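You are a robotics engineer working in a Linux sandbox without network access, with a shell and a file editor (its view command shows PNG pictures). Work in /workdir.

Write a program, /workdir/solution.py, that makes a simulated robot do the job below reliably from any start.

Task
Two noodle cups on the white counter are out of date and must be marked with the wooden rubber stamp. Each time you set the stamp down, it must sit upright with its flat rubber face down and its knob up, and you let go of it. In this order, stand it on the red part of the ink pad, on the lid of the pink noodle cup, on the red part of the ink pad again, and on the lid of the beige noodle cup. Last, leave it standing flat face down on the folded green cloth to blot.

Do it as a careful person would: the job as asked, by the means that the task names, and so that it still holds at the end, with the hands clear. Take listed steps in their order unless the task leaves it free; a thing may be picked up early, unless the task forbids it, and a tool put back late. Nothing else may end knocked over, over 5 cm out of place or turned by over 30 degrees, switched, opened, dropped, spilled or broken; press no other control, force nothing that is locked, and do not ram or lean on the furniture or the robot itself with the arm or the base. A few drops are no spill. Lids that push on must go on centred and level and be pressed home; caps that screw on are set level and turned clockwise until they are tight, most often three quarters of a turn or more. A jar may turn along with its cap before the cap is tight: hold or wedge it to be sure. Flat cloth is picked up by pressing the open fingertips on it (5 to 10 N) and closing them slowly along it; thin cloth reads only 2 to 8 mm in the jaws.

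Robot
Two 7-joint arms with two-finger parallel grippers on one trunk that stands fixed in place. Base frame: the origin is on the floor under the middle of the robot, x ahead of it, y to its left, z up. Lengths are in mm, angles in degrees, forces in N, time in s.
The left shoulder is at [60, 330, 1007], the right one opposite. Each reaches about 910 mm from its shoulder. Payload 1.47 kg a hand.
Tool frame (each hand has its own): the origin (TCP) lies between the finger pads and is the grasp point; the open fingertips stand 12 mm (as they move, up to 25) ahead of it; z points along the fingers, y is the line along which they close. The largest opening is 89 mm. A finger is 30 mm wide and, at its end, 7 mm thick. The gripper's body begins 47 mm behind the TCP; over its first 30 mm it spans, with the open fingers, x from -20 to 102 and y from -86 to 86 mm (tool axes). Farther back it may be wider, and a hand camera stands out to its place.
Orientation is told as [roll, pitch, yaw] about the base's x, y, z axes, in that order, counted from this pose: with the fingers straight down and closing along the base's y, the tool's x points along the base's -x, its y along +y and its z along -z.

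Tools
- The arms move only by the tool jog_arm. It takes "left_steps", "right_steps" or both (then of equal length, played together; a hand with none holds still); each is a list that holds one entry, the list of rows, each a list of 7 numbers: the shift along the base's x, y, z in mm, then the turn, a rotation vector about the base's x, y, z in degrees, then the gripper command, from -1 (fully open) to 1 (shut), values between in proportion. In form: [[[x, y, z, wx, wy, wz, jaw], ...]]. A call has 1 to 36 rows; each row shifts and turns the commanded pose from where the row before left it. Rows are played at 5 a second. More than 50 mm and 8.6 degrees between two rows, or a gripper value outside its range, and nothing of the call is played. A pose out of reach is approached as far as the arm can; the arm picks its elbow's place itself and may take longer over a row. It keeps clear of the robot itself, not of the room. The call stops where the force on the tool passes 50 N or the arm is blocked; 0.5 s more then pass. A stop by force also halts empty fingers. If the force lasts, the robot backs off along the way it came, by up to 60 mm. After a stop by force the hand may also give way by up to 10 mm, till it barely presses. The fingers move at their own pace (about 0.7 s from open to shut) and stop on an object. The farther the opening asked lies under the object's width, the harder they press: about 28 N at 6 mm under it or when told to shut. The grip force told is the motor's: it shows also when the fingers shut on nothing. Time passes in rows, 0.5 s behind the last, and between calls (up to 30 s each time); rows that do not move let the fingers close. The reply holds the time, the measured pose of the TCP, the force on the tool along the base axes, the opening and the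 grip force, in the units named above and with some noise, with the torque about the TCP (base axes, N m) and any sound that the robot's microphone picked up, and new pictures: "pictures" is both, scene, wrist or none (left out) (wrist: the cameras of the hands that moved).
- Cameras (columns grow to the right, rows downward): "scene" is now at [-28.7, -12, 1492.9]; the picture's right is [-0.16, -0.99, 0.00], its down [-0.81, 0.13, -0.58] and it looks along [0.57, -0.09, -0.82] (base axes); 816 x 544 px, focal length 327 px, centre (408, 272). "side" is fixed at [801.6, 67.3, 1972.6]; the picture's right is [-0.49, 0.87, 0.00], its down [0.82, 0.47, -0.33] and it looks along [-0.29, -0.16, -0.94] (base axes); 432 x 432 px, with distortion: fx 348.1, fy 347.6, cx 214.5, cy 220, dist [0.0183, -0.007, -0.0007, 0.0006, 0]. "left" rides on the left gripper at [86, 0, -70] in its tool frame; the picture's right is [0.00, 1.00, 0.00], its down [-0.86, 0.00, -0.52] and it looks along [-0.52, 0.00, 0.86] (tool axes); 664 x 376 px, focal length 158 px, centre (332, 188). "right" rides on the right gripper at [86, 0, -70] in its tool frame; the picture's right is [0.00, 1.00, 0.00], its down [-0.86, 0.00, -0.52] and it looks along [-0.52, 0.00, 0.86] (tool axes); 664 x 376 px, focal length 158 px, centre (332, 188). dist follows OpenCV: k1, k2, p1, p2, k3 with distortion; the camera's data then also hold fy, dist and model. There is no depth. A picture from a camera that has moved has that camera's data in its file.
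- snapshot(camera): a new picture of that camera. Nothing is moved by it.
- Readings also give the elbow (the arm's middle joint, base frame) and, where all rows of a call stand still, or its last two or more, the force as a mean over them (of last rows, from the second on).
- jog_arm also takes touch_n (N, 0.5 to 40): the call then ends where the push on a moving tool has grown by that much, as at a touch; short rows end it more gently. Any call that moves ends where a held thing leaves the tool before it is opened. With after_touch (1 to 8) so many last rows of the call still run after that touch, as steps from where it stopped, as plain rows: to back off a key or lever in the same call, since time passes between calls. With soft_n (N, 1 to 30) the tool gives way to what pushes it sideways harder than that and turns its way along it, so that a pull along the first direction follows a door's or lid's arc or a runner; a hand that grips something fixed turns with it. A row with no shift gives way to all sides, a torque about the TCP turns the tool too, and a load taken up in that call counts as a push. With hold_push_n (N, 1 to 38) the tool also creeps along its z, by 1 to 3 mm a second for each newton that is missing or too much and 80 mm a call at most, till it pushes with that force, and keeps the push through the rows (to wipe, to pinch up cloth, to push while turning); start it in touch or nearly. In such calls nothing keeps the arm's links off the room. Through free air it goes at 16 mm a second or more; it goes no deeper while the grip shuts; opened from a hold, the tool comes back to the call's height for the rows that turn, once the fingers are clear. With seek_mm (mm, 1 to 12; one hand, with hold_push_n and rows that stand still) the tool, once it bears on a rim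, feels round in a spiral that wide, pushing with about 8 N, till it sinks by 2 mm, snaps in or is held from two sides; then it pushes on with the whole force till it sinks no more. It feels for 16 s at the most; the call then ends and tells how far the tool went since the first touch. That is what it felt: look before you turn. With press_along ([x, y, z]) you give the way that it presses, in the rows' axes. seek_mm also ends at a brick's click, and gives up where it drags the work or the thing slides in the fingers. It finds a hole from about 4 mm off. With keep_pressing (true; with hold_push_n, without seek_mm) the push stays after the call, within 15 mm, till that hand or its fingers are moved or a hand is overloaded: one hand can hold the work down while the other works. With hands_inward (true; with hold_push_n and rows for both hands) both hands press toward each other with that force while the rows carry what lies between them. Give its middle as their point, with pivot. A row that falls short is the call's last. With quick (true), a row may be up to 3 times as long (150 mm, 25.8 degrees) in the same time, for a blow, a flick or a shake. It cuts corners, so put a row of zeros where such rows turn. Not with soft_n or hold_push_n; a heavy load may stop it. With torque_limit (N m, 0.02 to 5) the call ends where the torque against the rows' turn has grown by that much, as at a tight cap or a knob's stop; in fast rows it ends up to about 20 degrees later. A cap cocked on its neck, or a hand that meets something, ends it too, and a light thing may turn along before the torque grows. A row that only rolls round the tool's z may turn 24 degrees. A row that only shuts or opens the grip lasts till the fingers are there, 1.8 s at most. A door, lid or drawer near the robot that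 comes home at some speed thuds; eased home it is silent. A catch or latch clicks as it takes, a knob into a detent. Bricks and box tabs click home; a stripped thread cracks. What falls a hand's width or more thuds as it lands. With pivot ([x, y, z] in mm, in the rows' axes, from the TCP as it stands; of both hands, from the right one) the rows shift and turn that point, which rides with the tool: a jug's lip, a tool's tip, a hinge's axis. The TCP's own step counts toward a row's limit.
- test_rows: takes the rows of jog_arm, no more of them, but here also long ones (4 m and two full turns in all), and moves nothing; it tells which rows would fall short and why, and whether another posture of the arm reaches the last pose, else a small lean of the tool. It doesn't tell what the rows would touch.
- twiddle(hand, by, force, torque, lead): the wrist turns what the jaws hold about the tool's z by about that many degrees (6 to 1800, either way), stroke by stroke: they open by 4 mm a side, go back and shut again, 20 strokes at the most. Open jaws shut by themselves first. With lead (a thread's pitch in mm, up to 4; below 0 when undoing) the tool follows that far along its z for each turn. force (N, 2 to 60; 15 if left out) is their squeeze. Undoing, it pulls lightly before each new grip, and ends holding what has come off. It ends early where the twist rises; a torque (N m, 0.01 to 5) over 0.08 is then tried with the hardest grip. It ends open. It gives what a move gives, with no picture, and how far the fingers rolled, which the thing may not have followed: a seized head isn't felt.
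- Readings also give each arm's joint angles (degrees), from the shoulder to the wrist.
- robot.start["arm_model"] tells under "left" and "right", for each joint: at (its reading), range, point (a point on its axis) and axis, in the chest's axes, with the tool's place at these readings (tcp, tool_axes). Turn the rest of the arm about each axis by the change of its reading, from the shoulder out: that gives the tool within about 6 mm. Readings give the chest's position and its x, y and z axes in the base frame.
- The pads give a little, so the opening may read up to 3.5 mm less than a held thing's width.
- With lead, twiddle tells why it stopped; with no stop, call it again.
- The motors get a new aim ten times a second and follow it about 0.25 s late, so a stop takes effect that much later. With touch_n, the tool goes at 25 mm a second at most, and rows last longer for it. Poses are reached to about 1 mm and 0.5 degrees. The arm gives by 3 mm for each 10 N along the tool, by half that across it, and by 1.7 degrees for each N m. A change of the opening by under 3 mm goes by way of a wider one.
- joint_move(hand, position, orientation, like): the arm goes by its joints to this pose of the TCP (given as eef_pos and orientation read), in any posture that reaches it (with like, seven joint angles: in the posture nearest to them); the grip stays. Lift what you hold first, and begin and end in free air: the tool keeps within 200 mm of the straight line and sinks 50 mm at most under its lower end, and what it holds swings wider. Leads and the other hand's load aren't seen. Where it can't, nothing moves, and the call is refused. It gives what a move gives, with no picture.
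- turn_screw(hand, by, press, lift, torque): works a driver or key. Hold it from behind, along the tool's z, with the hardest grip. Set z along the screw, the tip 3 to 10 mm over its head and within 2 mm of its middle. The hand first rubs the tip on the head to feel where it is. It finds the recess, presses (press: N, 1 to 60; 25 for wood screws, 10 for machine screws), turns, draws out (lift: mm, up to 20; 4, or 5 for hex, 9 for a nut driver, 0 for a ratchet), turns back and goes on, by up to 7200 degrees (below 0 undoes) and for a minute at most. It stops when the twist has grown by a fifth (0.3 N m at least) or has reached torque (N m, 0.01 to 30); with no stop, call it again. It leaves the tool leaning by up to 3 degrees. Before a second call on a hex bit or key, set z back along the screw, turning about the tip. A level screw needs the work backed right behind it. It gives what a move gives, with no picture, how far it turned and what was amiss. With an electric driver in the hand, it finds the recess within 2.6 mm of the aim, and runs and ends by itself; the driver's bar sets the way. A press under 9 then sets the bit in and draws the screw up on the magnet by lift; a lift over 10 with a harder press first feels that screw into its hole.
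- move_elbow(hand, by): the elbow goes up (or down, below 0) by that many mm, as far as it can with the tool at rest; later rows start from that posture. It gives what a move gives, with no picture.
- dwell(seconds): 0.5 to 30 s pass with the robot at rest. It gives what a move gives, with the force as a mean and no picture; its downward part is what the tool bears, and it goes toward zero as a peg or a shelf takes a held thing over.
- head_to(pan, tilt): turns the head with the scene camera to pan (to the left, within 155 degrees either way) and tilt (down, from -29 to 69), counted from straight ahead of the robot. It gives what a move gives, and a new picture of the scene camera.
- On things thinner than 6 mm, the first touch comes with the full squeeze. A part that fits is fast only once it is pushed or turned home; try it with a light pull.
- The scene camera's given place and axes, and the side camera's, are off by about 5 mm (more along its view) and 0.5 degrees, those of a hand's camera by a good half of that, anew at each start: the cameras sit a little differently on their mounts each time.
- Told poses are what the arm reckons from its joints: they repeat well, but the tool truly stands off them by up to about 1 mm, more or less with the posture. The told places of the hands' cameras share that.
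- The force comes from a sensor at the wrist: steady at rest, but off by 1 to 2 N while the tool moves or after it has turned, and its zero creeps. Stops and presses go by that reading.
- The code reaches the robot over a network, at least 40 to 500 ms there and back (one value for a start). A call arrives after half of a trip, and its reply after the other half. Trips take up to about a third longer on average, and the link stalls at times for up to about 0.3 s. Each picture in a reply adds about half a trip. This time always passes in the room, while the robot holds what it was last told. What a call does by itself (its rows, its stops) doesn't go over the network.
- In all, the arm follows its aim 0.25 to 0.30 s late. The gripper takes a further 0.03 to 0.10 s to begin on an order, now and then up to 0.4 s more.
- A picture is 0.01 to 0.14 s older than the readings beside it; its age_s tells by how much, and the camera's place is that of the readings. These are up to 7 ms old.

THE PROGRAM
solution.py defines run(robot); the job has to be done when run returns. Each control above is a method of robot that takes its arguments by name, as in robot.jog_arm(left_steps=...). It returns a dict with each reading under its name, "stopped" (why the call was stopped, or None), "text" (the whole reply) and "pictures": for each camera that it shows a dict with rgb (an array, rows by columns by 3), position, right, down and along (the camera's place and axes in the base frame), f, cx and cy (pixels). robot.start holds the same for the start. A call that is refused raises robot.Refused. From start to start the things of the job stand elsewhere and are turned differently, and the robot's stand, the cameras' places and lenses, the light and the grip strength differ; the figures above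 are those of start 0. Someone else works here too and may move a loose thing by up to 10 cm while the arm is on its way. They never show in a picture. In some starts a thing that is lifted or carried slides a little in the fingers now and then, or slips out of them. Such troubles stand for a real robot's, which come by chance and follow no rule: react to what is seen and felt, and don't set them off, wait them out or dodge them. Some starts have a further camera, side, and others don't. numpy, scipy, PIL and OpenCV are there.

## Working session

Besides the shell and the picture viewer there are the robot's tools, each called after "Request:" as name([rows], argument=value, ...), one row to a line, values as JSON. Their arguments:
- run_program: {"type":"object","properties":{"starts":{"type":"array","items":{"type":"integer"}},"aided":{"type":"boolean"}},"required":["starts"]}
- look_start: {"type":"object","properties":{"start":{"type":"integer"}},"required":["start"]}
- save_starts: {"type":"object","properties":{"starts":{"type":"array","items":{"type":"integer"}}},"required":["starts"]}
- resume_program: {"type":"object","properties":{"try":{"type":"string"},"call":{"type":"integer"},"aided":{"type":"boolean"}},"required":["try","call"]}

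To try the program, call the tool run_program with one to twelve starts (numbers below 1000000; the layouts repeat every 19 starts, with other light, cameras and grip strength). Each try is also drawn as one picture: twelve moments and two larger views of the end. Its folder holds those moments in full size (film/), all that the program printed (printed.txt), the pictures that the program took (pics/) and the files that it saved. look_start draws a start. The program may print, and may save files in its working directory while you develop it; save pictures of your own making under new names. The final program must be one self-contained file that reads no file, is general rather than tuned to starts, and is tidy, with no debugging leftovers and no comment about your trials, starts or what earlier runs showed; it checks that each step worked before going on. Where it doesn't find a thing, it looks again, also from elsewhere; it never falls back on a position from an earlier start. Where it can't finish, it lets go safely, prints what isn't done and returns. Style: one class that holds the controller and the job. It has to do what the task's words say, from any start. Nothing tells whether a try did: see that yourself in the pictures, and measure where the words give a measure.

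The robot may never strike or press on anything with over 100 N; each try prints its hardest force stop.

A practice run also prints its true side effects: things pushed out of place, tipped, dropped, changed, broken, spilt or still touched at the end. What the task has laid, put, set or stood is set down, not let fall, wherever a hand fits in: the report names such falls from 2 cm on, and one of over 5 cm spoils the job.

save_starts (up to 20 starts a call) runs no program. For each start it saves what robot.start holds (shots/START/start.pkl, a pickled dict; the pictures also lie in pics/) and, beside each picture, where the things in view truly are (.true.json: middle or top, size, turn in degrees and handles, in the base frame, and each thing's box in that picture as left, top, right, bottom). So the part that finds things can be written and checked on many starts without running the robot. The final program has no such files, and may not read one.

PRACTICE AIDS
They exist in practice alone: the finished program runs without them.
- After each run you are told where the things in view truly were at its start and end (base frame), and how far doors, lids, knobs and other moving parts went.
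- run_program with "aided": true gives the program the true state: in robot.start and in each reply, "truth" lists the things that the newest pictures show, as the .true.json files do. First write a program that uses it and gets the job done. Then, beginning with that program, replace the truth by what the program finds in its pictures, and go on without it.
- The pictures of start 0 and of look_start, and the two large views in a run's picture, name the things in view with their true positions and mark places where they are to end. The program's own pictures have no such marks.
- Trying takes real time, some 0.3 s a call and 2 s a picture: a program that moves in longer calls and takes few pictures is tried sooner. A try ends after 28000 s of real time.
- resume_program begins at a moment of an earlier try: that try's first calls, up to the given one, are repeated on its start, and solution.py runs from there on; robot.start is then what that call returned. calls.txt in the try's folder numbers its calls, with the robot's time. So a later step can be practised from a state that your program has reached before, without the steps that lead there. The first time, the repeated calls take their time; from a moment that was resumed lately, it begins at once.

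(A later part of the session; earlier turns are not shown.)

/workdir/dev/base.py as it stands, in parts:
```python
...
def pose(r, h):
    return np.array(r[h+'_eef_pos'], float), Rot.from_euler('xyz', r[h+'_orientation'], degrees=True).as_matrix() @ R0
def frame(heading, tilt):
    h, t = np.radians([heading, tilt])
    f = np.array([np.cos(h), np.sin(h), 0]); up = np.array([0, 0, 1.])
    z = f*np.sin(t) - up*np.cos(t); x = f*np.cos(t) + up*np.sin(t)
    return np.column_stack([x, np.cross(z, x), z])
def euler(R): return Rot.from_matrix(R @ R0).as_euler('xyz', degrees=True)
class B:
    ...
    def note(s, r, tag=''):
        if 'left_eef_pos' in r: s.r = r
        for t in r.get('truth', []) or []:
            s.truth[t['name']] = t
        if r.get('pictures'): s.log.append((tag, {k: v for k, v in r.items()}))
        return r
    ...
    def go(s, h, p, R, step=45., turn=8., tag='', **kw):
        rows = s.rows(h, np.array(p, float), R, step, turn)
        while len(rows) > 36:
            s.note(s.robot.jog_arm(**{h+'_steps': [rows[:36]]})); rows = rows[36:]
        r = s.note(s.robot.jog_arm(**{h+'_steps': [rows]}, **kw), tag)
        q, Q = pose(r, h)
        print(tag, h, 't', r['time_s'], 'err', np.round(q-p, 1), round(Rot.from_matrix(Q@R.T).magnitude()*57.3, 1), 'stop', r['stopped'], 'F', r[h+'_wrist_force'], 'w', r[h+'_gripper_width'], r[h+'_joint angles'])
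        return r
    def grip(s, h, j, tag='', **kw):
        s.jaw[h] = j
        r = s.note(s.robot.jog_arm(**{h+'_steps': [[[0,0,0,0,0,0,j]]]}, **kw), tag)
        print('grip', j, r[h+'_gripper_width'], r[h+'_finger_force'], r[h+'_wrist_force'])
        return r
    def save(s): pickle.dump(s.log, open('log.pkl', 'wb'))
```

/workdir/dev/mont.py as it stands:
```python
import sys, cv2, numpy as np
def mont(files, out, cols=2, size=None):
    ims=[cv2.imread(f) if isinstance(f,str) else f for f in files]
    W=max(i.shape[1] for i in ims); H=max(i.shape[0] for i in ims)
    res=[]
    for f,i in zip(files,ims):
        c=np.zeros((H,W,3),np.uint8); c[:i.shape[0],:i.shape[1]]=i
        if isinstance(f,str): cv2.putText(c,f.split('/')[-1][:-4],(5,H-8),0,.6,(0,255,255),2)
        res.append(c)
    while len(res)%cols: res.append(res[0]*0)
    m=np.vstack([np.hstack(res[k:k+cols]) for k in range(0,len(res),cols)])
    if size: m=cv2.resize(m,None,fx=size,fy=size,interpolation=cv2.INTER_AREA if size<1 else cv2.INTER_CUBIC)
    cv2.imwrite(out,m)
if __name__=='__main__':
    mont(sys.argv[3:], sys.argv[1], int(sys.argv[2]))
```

Request:
run_program(starts=[1], aided=true)

```text
start 1: the program ran to its end; ended at 36 s after 21 calls; force stops 0; side effects: stamp tipped; picture: runs/003_start1/film.png
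truly, at the start (base frame, mm): rubber stamp middle [602.0, -30.0, 839.0], turned 119.0 degrees; ink pad top [714.0, -145.0, 814.0], turned -86.0 degrees; prawn noodle cup middle [716.0, 35.0, 856.0], turned -178.0 degrees; mushroom noodle cup middle [736.0, -309.0, 856.0], turned -118.0 degrees; folded cleaning cloth middle [665.0, 257.0, 810.0], turned -153.0 degrees
truly, at the end (base frame, mm): rubber stamp middle [627.0, -548.0, 816.0], turned 91.0 degrees; ink pad top [714.0, -145.0, 814.0], turned -86.0 degrees; prawn noodle cup middle [716.0, 35.0, 856.0], turned -178.0 degrees; mushroom noodle cup middle [736.0, -309.0, 856.0], turned -118.0 degrees; folded cleaning cloth middle [665.0, 257.0, 810.0], turned -153.0 degrees; old price card middle [890.0, -480.0, 800.0], turned -90.0 degrees; empty roll core middle [874.0, -295.0, 808.0], turned -150.0 degrees; right counter drawer middle [719.0, -670.0, 645.0], slid to 0.0 (shut 0.0, open 380.0); ink pad middle [750.0, -142.0, 808.0], turned -86.0 degrees; sweets scoop middle [970.0, -490.0, 821.0], turned -90.0 degrees; microfibre cloth middle [720.0, -831.0, 803.0], its own corners [[555.0, -662.0, 803.0], [553.0, -985.0, 804.0], [876.0, -994.0, 803.0], [878.0, -671.0, 805.0]], 100% lying open; print key middle [928.0, -186.0, 887.0], slid to -0.0 (shut 0.0, open 2.0)
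truly, parts that move: left counter drawer slides from 0 (shut) to 380 (open) mm: 0 at the start, 0 to 0 on the way, 0 at the end; biscuit price key slides from 0 (shut) to 2 (open) mm: -0 at the start, -0 to -0 on the way, -0 at the end; shop scale tare button slides from 0 (shut) to 2 (open) mm: -0 at the start, -0 to -0 on the way, -0 at the end; rusk price key slides from 0 (shut) to 2 (open) mm: -0 at the start, -0 to -0 on the way, -0 at the end; sweets price key slides from 0 (shut) to 2 (open) mm: -0 at the start, -0 to -0 on the way, -0 at the end; print key slides from 0 (shut) to 2 (open) mm: -0 at the start, -0 to -0 on the way, -0 at the end; right counter drawer slides from 0 (shut) to 380 (open) mm: 0 at the start, 0 to 0 on the way, 0 at the end
er stamp', 'centre': [638.0, -451.0, 887.0], 'size': [62.0, 32.0, 78.0], 'yaw': 90.0, 'tilt': 54, 'foot_top_z': [852.0, 923.0], 'handles': [[620.0, -451.0, 900.0]]}
down right t 17.4 err [-0.6  0.2 26.2] 0.4 stop stopped in row 13 (right hand): the force on the tool changed by as much as was asked; the commanded pose now lies on the row's line, as far along as the tool got F [-0.3, -0.3, -0.4] w 31.4 [-137.5, -28.9, 123.7, 129.5, 138.7, 33.4, -128.7]
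   stamp {'name': 'rubber stamp', 'centre': [639.0, -450.0, 835.0], 'size': [62.0, 32.0, 78.0], 'yaw': 90.0, 'tilt': 61, 'foot_top_z': [802.0, 868.0], 'handles': [[620.0, -450.0, 846.0]]}
grip -1 88.8 0.0 [0.0, 0.0, -0.1]
 right t 20.4 err [0.3 0.1 0. ] 0.3 stop None F [0.1, 0.3, -0.1] w 88.8 [-109.0, -13.8, 93.7, 126.6, 44.2, 29.0, -46.7]
   stamp {'name': 'rubber stamp', 'centre': [628.0, -450.0, 816.0], 'size': [62.0, 32.0, 78.0], 'yaw': 90.0, 'tilt': 89, 'foot_top_z': [799.0, 832.0], 'handles': [[606.0, -450.0, 816.0]]}
lying right t 21.4 err [-0.2 -0.3  0.3] 0.2 stop None F [0.1, -0.1, 0.0] w 88.8 [-130.2, -16.9, 118.3, 130.5, 64.0, 20.5, -63.9]
   stamp {'name': 'rubber stamp', 'centre': [627.0, -497.0, 816.0], 'size': [62.0, 32.0, 78.0], 'yaw': 90.0, 'tilt': 89, 'foot_top_z': [799.0, 832.0], 'handles': [[606.0, -497.0, 816.0]]}
lying right t 23.3 err [-0.  -0.1 -0.6] 0.4 stop None F [0.0, -0.4, -0.3] w 88.8 [-155.0, -23.8, 126.8, 115.7, 63.0, 53.8, -105.5]
   stamp {'name': 'rubber stamp', 'centre': [627.0, -548.0, 816.0], 'size': [62.0, 32.0, 78.0], 'yaw': 91.0, 'tilt': 89, 'foot_top_z': [799.0, 832.0], 'handles': [[605.0, -548.0, 816.0]]}
lying right t 26.2 err [-0.2  0.3  1.7] 0.5 stop None F [-0.1, 0.1, 0.0] w 88.8 [-108.2, -44.6, 101.1, 128.0, 56.4, 25.6, -1.5]
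   stamp {'name': 'rubber stamp', 'centre': [627.0, -548.0, 816.0], 'size': [62.0, 32.0, 78.0], 'yaw': 91.0, 'tilt': 89, 'foot_top_z': [799.0, 832.0], 'handles': [[605.0, -548.0, 816.0]]}
lying right t 28.2 err [ 0.4 -0.4 -0.3] 0.2 stop None F [0.1, -0.3, -0.2] w 88.8 [-135.3, -18.5, 123.9, 130.0, 69.0, 19.7, -68.4]
   stamp {'name': 'rubber stamp', 'centre': [627.0, -548.0, 816.0], 'size': [62.0, 32.0, 78.0], 'yaw': 91.0, 'tilt': 89, 'foot_top_z': [799.0, 832.0], 'handles': [[605.0, -548.0, 816.0]]}
grip -1 88.8 0.1 [0.4, 0.0, 0.0]
grip -0.5 66.7 0.1 [0.4, -0.2, 0.0]
grip 0 44.9 0.2 [0.4, -0.2, 0.0]
grip 0.25 32.7 0.0 [0.5, -0.2, -0.2]
grip 0.5 22.1 0.0 [0.5, 0.0, -0.1]
grip 0.75 10.9 0.1 [0.6, -0.3, -0.2]
grip 1 0.0 16.3 [0.6, -0.2, -0.1]
```

```bash
cd /workdir; ls runs/003_start1; cat > dev/cam.py <<'EOF'
import numpy as np
def project(p, X):
    d=np.asarray(X,float)-p['position']
    z=d@p['along']
    return np.stack([p['cx']+p['f']*(d@p['right'])/z, p['cy']+p['f']*(d@p['down'])/z],-1)
def onplane(p,uv,z):
    uv=np.asarray(uv,float)
    r=p['along']+((uv[...,:1]-p['cx'])*p['right']+(uv[...,1:]-p['cy'])*p['down'])/p['f']
    return p['position']+r*((z-p['position'][2])/r[...,2:])
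def ortho(p,c,half,z,s):
    import cv2
    g=np.arange(-half,half,1/s)
    X,Y=np.meshgrid(-g,-g,indexing='ij')
    uv=project(p,np.stack([X+c[0],Y+c[1],X*0+z],-1)).astype(np.float32)
    return cv2.remap(p['rgb'],uv[...,0]-.5,uv[...,1]-.5,cv2.INTER_CUBIC)[:,:,::-1].copy()
EOF
python3 - <<'EOF'
import pickle,cv2,numpy as np,sys
sys.path.insert(0,'dev')
from cam import *; from mont import mont
L=pickle.load(open('runs/003_start1/log.pkl','rb'))
ly=[r for t,r in L if t=='lying']
ims=[]
for r in ly[1:]:
    im=ortho(r['pictures']['right'],(627,-548),60,816,5)
    for k in range(0,600,50):
        im[k,::4]=(0,255,255); im[::4,k]=(0,255,255)
    ims.append(im)
j=[r['pictures']['right']['rgb'][150:350,232:432,::-1] for t,r in L if t=='jaw']
ims+= [cv2.resize(x,None,fx=3,fy=3,interpolation=cv2.INTER_CUBIC) for x in (j[0],j[2],j[6])]
mont(ims,'my/a.png',3)
EOF
```

```text
calls.txt
film
film.png
log.pkl
pics
printed.txt
solution.py
```

View /workdir/my/a.png

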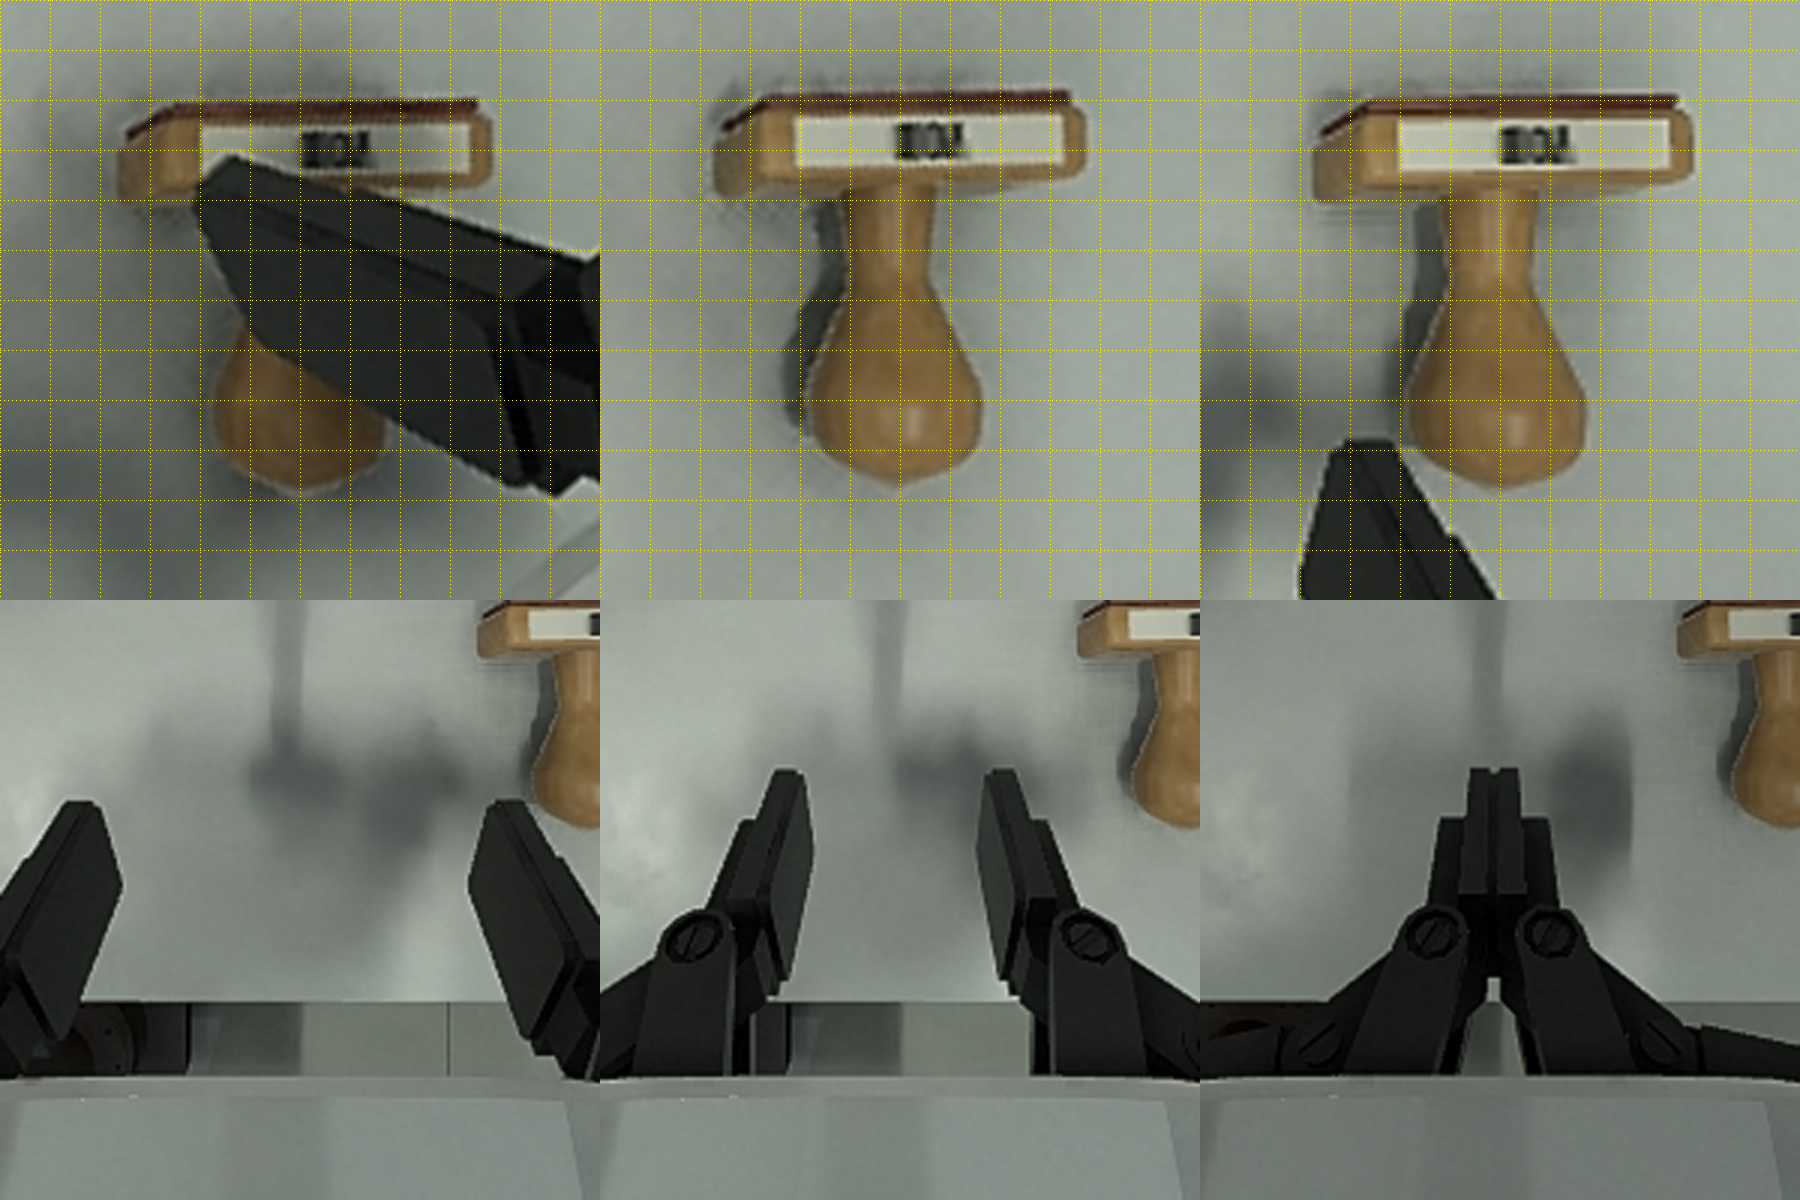

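```bash
cd /workdir; python3 - <<'EOF'
import cv2,numpy as np,sys,json
sys.path.insert(0,'dev')
from cam import *; from mont import mont
def load(f):
    p={k:(np.array(v) if isinstance(v,list) else v) for k,v in json.load(open(f+'.json')).items()}
    p['rgb']=cv2.imread(f+'.png')[:,:,::-1].copy(); return p
p=load('runs/002_start1/pics/006_right')
ims=[]
for c,z in (((716,35),912),((736,-309),912),((734,-145),814),((665,257),818)):
    im=ortho(p,c,110 if z==818 else 80,z,2.0 if z==818 else 2.75)
    st=20 if z==818 else 27.5
    for k in np.arange(0,440,st).astype(int):
        im[k,::4]=(0,255,255); im[::4,k]=(0,255,255)
    ims.append(im)
mont(ims,'my/a.png',4)
EOF
```

```text
(no output)
```

View /workdir/my/a.png

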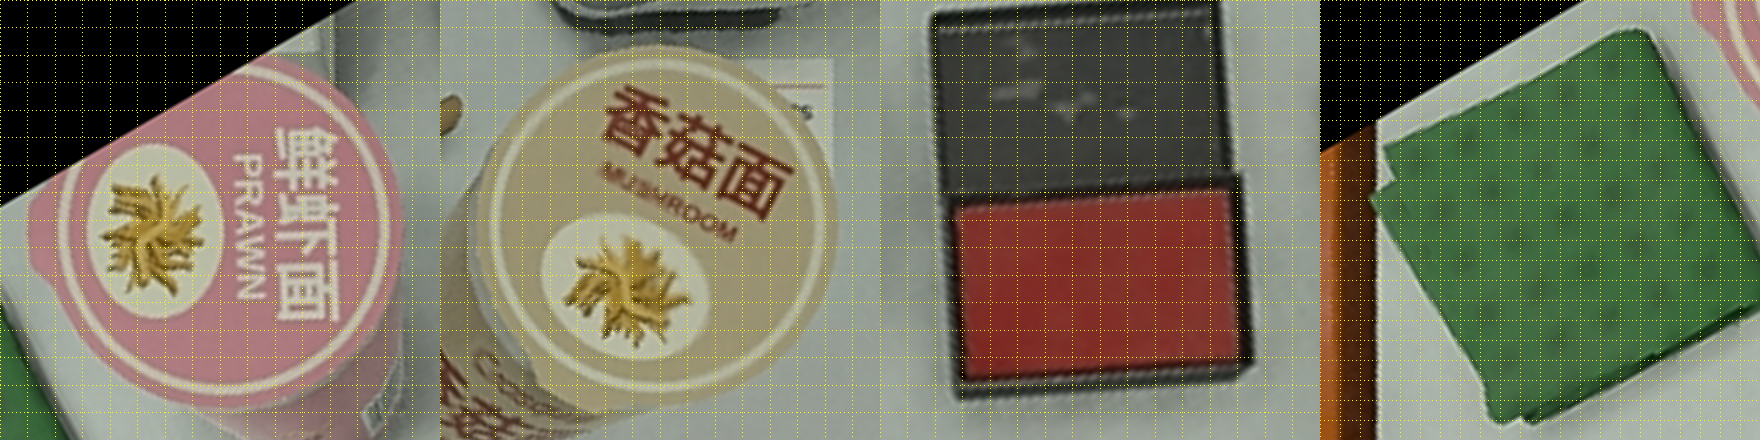

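```bash
cd /workdir; cat > dev/p3.py <<'EOF'
SH = {'left': np.array([60, 330, 1007.]), 'right': np.array([60, -330, 1007.])}
def wrist(h, p, R):
    z = R[:, 2]; W = p - 247*z
    d = SH[h]-W; d -= z*(d@z)
    return W, W + 76*d/np.linalg.norm(d)
def reach(h, p, R): return np.linalg.norm(wrist(h, p, R)[1]-SH[h])
def radial(h, p): return np.degrees(np.arctan2(p[1]-SH[h][1], p[0]-SH[h][0]))
def wrap(a, m=360): return (a+m/2) % m - m/2
def clear(h, p, R, w, cups):
    S = [(x, s*(w/2+4), z, 8) for x in (-8, 8) for z in (15, 0, -15) for s in (-1, 1)]
    S += [(0, s*(w/2+22), z, 20) for z in (-35, -62) for s in (-1, 1)]
    S += [(0, 0, -75, 30), (0, 0, -100, 42), (0, 0, -140, 45), (0, 0, -190, 48), (86, 0, -66, 22), (60, 0, -100, 15)]
    S = np.array(S, float); X = p + S[:, :3]@R.T; r = S[:, 3]
    W, J = wrist(h, p, R)
    X = np.vstack([X, W, J, J+(SH[h]-J)*.15+[0,0,10]]); r = np.r_[r, 55, 60, 55]
    d = (X[:, 2]-r-800).min()
    for c in cups:
        a = np.linalg.norm(X[:, :2]-c[:2], axis=1)-68; b = X[:, 2]-912
        d = min(d, (np.hypot(np.maximum(a, 0), np.maximum(b, 0))+np.minimum(np.maximum(a, b), 0)-r).min())
    return d
def run(robot):
    b = B(robot)
    def S(tag):
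        t = b.truth['rubber stamp']; k = np.array(t['handles'][0])
        s = ''
        for h in ('left', 'right'):
            p, R = pose(b.r, h)
            if np.linalg.norm(k-p) < 60: s = f'inhand {np.round((k-p)@R,1)}'
        print('   stamp', tag, t['handles'][0], t['yaw'], t['tilt'], s); return k, t['yaw'], t['tilt']
    def target(n):
        t = b.truth[n]
        if n == 'ink pad':
            if 'top' in t: return np.array(t['top']), t['yaw']
            a = np.radians(t['yaw'])
            return np.array(t['centre'])+[36*np.sin(a), -36*np.cos(a), 6], t['yaw']
        return np.array([*t['centre'][:2], t['foot_top_z'][1]]), None
    PARK = {'left': [380, 480, 1130], 'right': [380, -480, 1130]}
    for h in PARK:
        b.note(robot.joint_move(hand=h, position=PARK[h], orientation=list(euler(frame(0, 30))), like=[0,-30,0,120,0,70,0]))
    b.note(robot.head_to(pan=0, tilt=45), 'scene')
    print({k: (v.get('centre', v.get('top')), v['yaw']) for k, v in b.truth.items()})
    last = 'right'
    steps = ['ink pad', 'prawn noodle cup', 'ink pad', 'mushroom noodle cup', 'folded cleaning cloth']
    i = 0; tries = 0
    while i < 5 and tries < 9:
        tries += 1
        name = steps[i]
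        k, yaw, tilt = S('plan '+name)
        if tilt > 20: 
            b.go(last, pose(b.r, last)[0]+[-40,0,30], pose(b.r, last)[1], tag='fallen', pictures='both')
            break
        cups = [target(n)[0] for n in steps[1:4:2]]
        def plan(T, ty):
            best = None
            for h in ('right', 'left'):
                q = T+[0, 0, 61]
                for t in range(0, 56, 5):
                    for a in np.arange(-75, 76, 15):
                        h1 = radial(h, k)+a; R1 = frame(h1, t)
                        if max(reach(h, k, R1), reach(h, np.r_[k[:2], 1010], R1)) > 638 or clear(h, k, R1, 80, cups) < 8: continue
                        rq = radial(h, q)
                        ds = [0, 20, -20] if ty is None else [wrap(h1+ty-yaw-rq, 180)+e for e in (0, 10, -10)]
                        for j, d in enumerate(ds):
                            R2 = frame(rq+d, t)
                            if max(reach(h, q, R2), reach(h, np.r_[q[:2], 1010], R2)) > 638 or clear(h, q, R2, 80, cups) < 8: continue
                            c = ((t-25)/15)**2+(a/40)**2+(d/40)**2+(j > 0)*.7+(h != last)*2
                            if best is None or c < best[0]: best = (c, h, t, h1, rq+d)
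            return best
        T, ty = target(name); pl = plan(T, ty); relay = False
        if pl is None:
            relay = True
            for y in (-60, 0, -120, 60, -180):
                T = np.array([b.truth['rubber stamp']['centre'][0]*0+st0[0], st0[1], 800.]); pl = plan(T, None)
        if i == 0: st0 = k
        print('PLAN', name, pl, 'relay' if relay else '')
        if pl is None: break
        _, h, t, h1, h2 = pl
        if h != last:
            b.go(last, PARK[last], frame(0, 30)); last = h
        R1, R2 = frame(h1, t), frame(h2, t)
        b.grip(h, -.8)
        if np.linalg.norm(pose(b.r, h)[0][:2]-k[:2]) > 30: b.go(h, np.r_[k[:2], max(1010, k[2]+60)], R1, tag='over', pictures='wrist')
        b.go(h, k+[0, 0, 60], R1, tag='pre', pictures='wrist')
        k2, _, _ = S('pre')
        if np.linalg.norm(k2-k) > 3:
            b.note(robot.dwell(seconds=2)); b.note(robot.snapshot(camera=h), 'moved'); b.go(h, np.r_[k[:2], 1030], R1); continue
        b.go(h, k, R1, tag='at', pictures='wrist')
        k2, _, _ = S('at')
        if np.linalg.norm(k2-k) > 3:
            b.go(h, np.r_[k[:2], 1030], R1, tag='moved', pictures='wrist'); continue
        b.grip(h, 1, tag='shut', pictures='wrist'); S('shut')
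        r = b.go(h, np.r_[k[:2], 1010], R1, tag='lift', pictures='wrist'); S('lift')
        if r[h+'_gripper_width'] > 20:
            r = b.go(h, np.r_[T[:2]-70*np.array([np.cos(np.radians(h2)), np.sin(np.radians(h2))]), 1010], R2, tag='look', pictures='wrist'); S('look')
        if r[h+'_gripper_width'] > 20:
            if not relay: T, ty = target(name)
            r = b.go(h, np.r_[T[:2], 1010], R2, tag='above')
        if r[h+'_gripper_width'] > 20:
            r = b.go(h, T+[0, 0, 61+15], R2, tag='low', pictures='wrist'); S('low')
        if r[h+'_gripper_width'] < 20:
            print('LOST', r['text']); b.note(robot.dwell(seconds=2)); b.grip(h, -1, tag='lost', pictures='both')
            b.go(h, np.r_[pose(b.r, h)[0][:2], 1030], pose(b.r, h)[1], tag='lost', pictures='wrist')
            continue
        r = b.go(h, T+[0, 0, 61-8], R2, step=1.5, touch_n=3, tag='touch', pictures='wrist'); S('touch')
        b.grip(h, -.8)
        b.go(h, T+[0, 0, 121], R2, tag='free', pictures='wrist'); S('free')
        if not relay: i += 1
    b.go(last, PARK[last], frame(0, 30), tag='end', pictures='scene')
    print({k: (v.get('centre', v.get('top')), v['yaw']) for k, v in b.truth.items()})
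    b.save()
EOF
cat dev/base.py dev/p3.py > solution.py
```

```text
(no output)
```

Request:
run_program(starts=[0,2,3], aided=true)

```text
start 0: the program crashed; ended at 8 s after 3 calls; force stops 0; side effects: none; picture: runs/004_start0/film.png
truly, at the start (base frame, mm): rubber stamp middle [495.0, 17.0, 839.0], turned -78.0 degrees; ink pad top [673.0, -124.0, 814.0], turned -50.0 degrees; prawn noodle cup middle [730.0, 70.0, 856.0], turned -90.0 degrees; mushroom noodle cup middle [650.0, -488.0, 856.0], turned 131.0 degrees; folded cleaning cloth middle [593.0, 312.0, 810.0], turned 146.0 degrees
truly, at the end (base frame, mm): rubber stamp middle [495.0, 17.0, 839.0], turned -78.0 degrees; ink pad top [673.0, -124.0, 814.0], turned -50.0 degrees; prawn noodle cup middle [730.0, 70.0, 856.0], turned -90.0 degrees; mushroom noodle cup middle [650.0, -488.0, 856.0], turned 131.0 degrees; folded cleaning cloth middle [593.0, 312.0, 810.0], turned 146.0 degrees; scan key middle [665.0, 560.0, 829.0], slid to -0.0 (shut 0.0, open 2.0); price checker middle [680.0, 560.0, 814.0], turned -90.0 degrees
truly, parts that move: scan key slides from 0 (shut) to 2 (open) mm: -0 at the start, -0 to -0 on the way, -0 at the end
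Traceback (most recent call last):
  File "solution.py", line 82, in run
    print({k: (v.get('centre', v.get('top')), v['yaw']) for k, v in b.truth.items()})
                                              ~^^^^^^^
KeyError: 'yaw'

start 2: the program crashed; ended at 149 s after 73 calls; force stops 0; side effects: none; picture: runs/004_start2/film.png
truly, at the start (base frame, mm): rubber stamp middle [642.0, 79.0, 839.0], turned -16.0 degrees; ink pad top [752.0, -146.0, 814.0], turned 67.0 degrees; prawn noodle cup middle [768.0, 44.0, 856.0], turned 87.0 degrees; mushroom noodle cup middle [660.0, -358.0, 856.0], turned 110.0 degrees; folded cleaning cloth middle [708.0, 318.0, 810.0], turned -162.0 degrees
truly, at the end (base frame, mm): rubber stamp middle [709.0, 320.0, 859.0], turned 108.0 degrees; ink pad top [752.0, -146.0, 814.0], turned 67.0 degrees; prawn noodle cup middle [768.0, 44.0, 856.0], turned 87.0 degrees; mushroom noodle cup middle [660.0, -358.0, 856.0], turned 110.0 degrees; folded cleaning cloth middle [708.0, 318.0, 810.0], turned -162.0 degrees
truly, parts that move: shop scale tare button slides from 0 (shut) to 2 (open) mm: -0 at the start, -0 to -0 on the way, -0 at the end; biscuit price key slides from 0 (shut) to 2 (open) mm: -0 at the start, -0 to -0 on the way, -0 at the end; rusk price key slides from 0 (shut) to 2 (open) mm: -0 at the start, -0 to -0 on the way, -0 at the end; sweets price key slides from 0 (shut) to 2 (open) mm: -0 at the start, -0 to -0 on the way, -0 at the end; left counter drawer slides from 0 (shut) to 380 (open) mm: 0 at the start, 0 to 0 on the way, 0 at the end; print key slides from 0 (shut) to 2 (open) mm: -0 at the start, -0 to -0 on the way, -0 at the end; printer lid turns from 0 (shut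) to 105 (open) degrees: -0 at the start, -0 to -0 on the way, -0 at the end; right counter drawer slides from 0 (shut) to 380 (open) mm: 0 at the start, 0 to 0 on the way, 0 at the end
None F [-0.1, 0.1, 0.5] w 80.0 [-30.4, -44.8, -2.5, 137.6, 15.6, 62.1, -36.5]
grip -0.8 80.0 0.2 [-0.1, 0.9, -0.1]
over left t 126.8 err [0.3 1.7 0.6] 0.1 stop None F [0.1, 0.7, -0.1] w 80.0 [14.5, 13.7, 9.5, 102.0, -3.7, 39.4, 2.2]
pre left t 128.9 err [ 0.  -1.6 -0.6] 0.1 stop None F [-0.2, 0.7, 0.0] w 80.0 [15.4, 19.8, 8.6, 108.9, -5.9, 26.6, 4.2]
   stamp pre [644.0, 78.0, 861.0] 85.0 0 inhand [-25.6  -1.6  53.6]
at left t 130.3 err [0.5 0.3 0.8] 0.1 stop None F [-0.1, 0.9, 0.4] w 80.0 [16.2, 25.4, 7.2, 111.5, -7.7, 18.5, 5.5]
   stamp at [644.0, 78.0, 861.0] 85.0 0 inhand [-0.6  0.5  0.6]
grip 1 31.2 27.9 [0.0, 0.9, 0.1]
   stamp shut [645.0, 79.0, 861.0] 85.0 0 inhand [ 0.1 -1.3  0.6]
lift left t 134.1 err [-0.4  0.5 -0.8] 0.2 stop None F [0.4, 0.7, -0.4] w 31.2 [14.3, 13.9, 9.9, 101.8, -3.6, 39.7, 2.3]
   stamp lift [644.0, 79.0, 1009.0] 85.0 0 inhand [ 0.1 -0.6  0.3]
look left t 136.3 err [-0.  -0.4  0.6] 0.2 stop None F [-0.1, 0.9, -0.1] w 31.2 [1.8, 2.8, -0.7, 115.8, 0.0, 36.4, -0.1]
   stamp look [638.0, 320.0, 1010.0] 108.0 0 inhand [-0.3 -1.1  0.5]
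above left t 137.7 err [ 0.3 -0.5 -0.1] 0.2 stop None F [0.0, 0.7, 0.0] w 31.2 [1.7, 16.1, -0.6, 98.6, 0.2, 40.2, -0.3]
low left t 139.1 err [0.2 0.6 0. ] 0.5 stop None F [0.0, 0.7, -0.2] w 31.2 [1.8, 23.5, -0.8, 107.6, 0.3, 23.6, 0.2]
   stamp low [708.0, 320.0, 897.0] 108.0 0 inhand [-0.2 -1.4 -0.1]
touch left t 142.8 err [0.3 0.5 7.6] 0.2 stop stopped in row 14 (left hand): the force on the tool changed by as much as was asked; the commanded pose now lies on the row's line, as far along as the tool got F [0.3, 0.1, 0.4] w 31.2 [1.4, 25.1, -0.4, 108.0, 0.6, 21.7, -0.6]
   stamp touch [709.0, 320.0, 881.0] 108.0 0 inhand [ 0.3 -1.5  0.8]
grip -0.8 80.4 0.0 [0.0, 0.2, 0.2]
free left t 145.6 err [-0.7  0.6  0.2] 0.2 stop None F [-0.1, 0.2, -0.1] w 80.4 [1.5, 19.7, -0.5, 105.1, 0.4, 30.1, -0.5]
   stamp free [709.0, 320.0, 881.0] 108.0 0 
end left t 148.7 err [ 0.  -1.5  0.1] 0.4 stop None F [-0.3, 0.0, 0.1] w 80.4 [-11.2, -47.3, -15.0, 138.2, 1.0, 60.1, -24.6]
Traceback (most recent call last):
  File "solution.py", line 150, in run
    print({k: (v.get('centre', v.get('top')), v['yaw']) for k, v in b.truth.items()})
                                              ~^^^^^^^
KeyError: 'yaw'

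start 3: the program crashed; ended at 172 s after 104 calls; force stops 0; side effects: none; picture: runs/004_start3/film.png
truly, at the start (base frame, mm): rubber stamp middle [749.0, -106.0, 839.0], turned -161.0 degrees; ink pad top [557.0, -167.0, 814.0], turned -131.0 degrees; prawn noodle cup middle [719.0, 36.0, 856.0], turned 59.0 degrees; mushroom noodle cup middle [687.0, -432.0, 856.0], turned 87.0 degrees; folded cleaning cloth middle [741.0, 307.0, 810.0], turned 152.0 degrees; ink pad middle [584.0, -191.0, 808.0], turned -131.0 degrees
truly, at the end (base frame, mm): rubber stamp middle [748.0, -106.0, 839.0], turned -92.0 degrees; ink pad top [557.0, -167.0, 814.0], turned -131.0 degrees; prawn noodle cup middle [719.0, 36.0, 856.0], turned 59.0 degrees; mushroom noodle cup middle [687.0, -432.0, 856.0], turned 87.0 degrees; folded cleaning cloth middle [741.0, 307.0, 810.0], turned 152.0 degrees
truly, parts that move: sweets price key slides from 0 (shut) to 2 (open) mm: -0 at the start, -0 to -0 on the way, -0 at the end; print key slides from 0 (shut) to 2 (open) mm: -0 at the start, -0 to -0 on the way, -0 at the end; rusk price key slides from 0 (shut) to 2 (open) mm: -0 at the start, -0 to -0 on the way, -0 at the end; biscuit price key slides from 0 (shut) to 2 (open) mm: -0 at the start, -0 to -0 on the way, -0 at the end; printer lid turns from 0 (shut) to 105 (open) degrees: -0 at the start, -0 to -0 on the way, -0 at the end; shop scale tare button slides from 0 (shut) to 2 (open) mm: -0 at the start, -0 to -0 on the way, -0 at the end; left counter drawer slides from 0 (shut) to 380 (open) mm: 0 at the start, 0 to 0 on the way, 0 at the end; right counter drawer slides from 0 (shut) to 380 (open) mm: 0 at the start, 0 to 0 on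 the way, 0 at the end

PLAN folded cleaning cloth (np.float64(1.090625), 'right', 25, np.float64(33.060471936199185), np.float64(38.00980243480495)) relay
grip -0.8 80.3 0.0 [0.0, -0.1, 0.2]
pre right t 151.9 err [-0.7  0.6 -0.7] 0.1 stop None F [-0.1, 0.0, 0.1] w 80.3 [9.9, 37.2, 9.0, 81.7, 3.1, 37.5, -19.3]
   stamp pre [750.0, -105.0, 861.0] -97.0 0 inhand [-24.8   1.   53.9]
at right t 153.8 err [ 0.2 -0.2  1.2] 0.2 stop None F [-0.1, 0.0, -0.3] w 80.3 [9.8, 41.7, 9.1, 84.3, 3.0, 30.6, -20.2]
   stamp at [750.0, -105.0, 861.0] -97.0 0 inhand [-0.6 -0.3  1.1]
grip 1 30.4 27.9 [-0.3, -0.3, 1.5]
   stamp shut [750.0, -105.0, 861.0] -97.0 0 inhand [-0.8 -0.4  1.1]
lift right t 157.7 err [-0.2  0.3 -1. ] 0.2 stop None F [0.0, -0.1, -0.3] w 30.7 [9.9, 33.8, 9.2, 72.5, 2.6, 50.1, -17.9]
   stamp lift [750.0, -105.0, 1007.0] -97.0 1 inhand [-0.8  0.4  1.8]
look right t 159.6 err [0.8 0.8 0.8] 0.5 stop None F [0.1, 0.0, -0.4] w 30.7 [3.4, 20.0, 11.9, 92.7, 7.7, 45.0, -28.4]
   stamp look [694.0, -148.0, 1009.0] -93.0 1 inhand [-1.  -0.6  1.5]
above right t 160.6 err [-0.2 -0.5 -1. ] 0.3 stop None F [0.0, 0.0, 0.1] w 30.7 [8.0, 34.1, 11.1, 72.2, 3.8, 50.9, -23.5]
low right t 162.7 err [-0.1 -0.6  1.8] 0.4 stop None F [-0.1, -0.2, -0.5] w 30.7 [7.3, 40.7, 11.7, 83.4, 4.2, 33.4, -26.7]
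   stamp low [749.0, -107.0, 876.0] -92.0 1 inhand [-0.9  0.4  1.6]
touch right t 165.7 err [ 0.1 -0.7 10.2] 0.4 stop stopped in row 12 (right hand): the force on the tool changed by as much as was asked; the commanded pose now lies on the row's line, as far along as the tool got F [0.1, 0.0, 0.1] w 30.7 [7.3, 41.9, 11.6, 83.8, 4.2, 31.8, -26.9]
   stamp touch [749.0, -106.0, 861.0] -92.0 1 inhand [-0.6 -0.6  2.1]
grip -0.8 79.7 0.1 [0.0, 0.0, 0.1]
free right t 169.0 err [ 0.1  0.3 -0.6] 0.4 stop None F [0.0, -0.2, -0.2] w 79.7 [7.8, 37.8, 11.2, 80.6, 3.6, 39.3, -25.1]
   stamp free [748.0, -106.0, 861.0] -92.0 0 inhand [-25.7  -0.6  53.6]
end right t 172.2 err [-0.6  0.   0.3] 0.3 stop None F [-0.1, -0.6, 0.4] w 79.7 [-18.6, -46.1, -10.5, 138.0, 6.8, 60.6, -29.7]
Traceback (most recent call last):
  File "solution.py", line 150, in run
    print({k: (v.get('centre', v.get('top')), v['yaw']) for k, v in b.truth.items()})
                                              ~^^^^^^^
KeyError: 'yaw'
```

```bash
cd /workdir; python3 - <<'EOF'
s=open('dev/p3.py').read()
s=s.replace("v['yaw']) for k","v.get('yaw')) for k")
s=s.replace("""            for y in (-60, 0, -120, 60, -180):
                T = np.array([b.truth['rubber stamp']['centre'][0]*0+st0[0], st0[1], 800.]); pl = plan(T, None)
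""","""            x0 = b.truth['folded cleaning cloth']['centre'][0]
            pad = np.array(b.truth['ink pad'].get('centre', b.truth['ink pad'].get('top')))
            for x, y in [(min(st0[0], x0), st0[1]+d) for d in (0, 50, 100, 150, -50)]:
                T = np.array([x, y, 800.]); pl = plan(T, None)
                if pl and np.linalg.norm(T[:2]-pad[:2]) > 120 and y > -40: break
""")
s=s.replace("def run(robot):\n","def run(robot):\n    import sys; sys.stdout = open('out.txt', 'w', buffering=1)\n")
open('dev/p3.py','w').write(s)
EOF
cat dev/base.py dev/p3.py > solution.py
```

```text
(no output)
```

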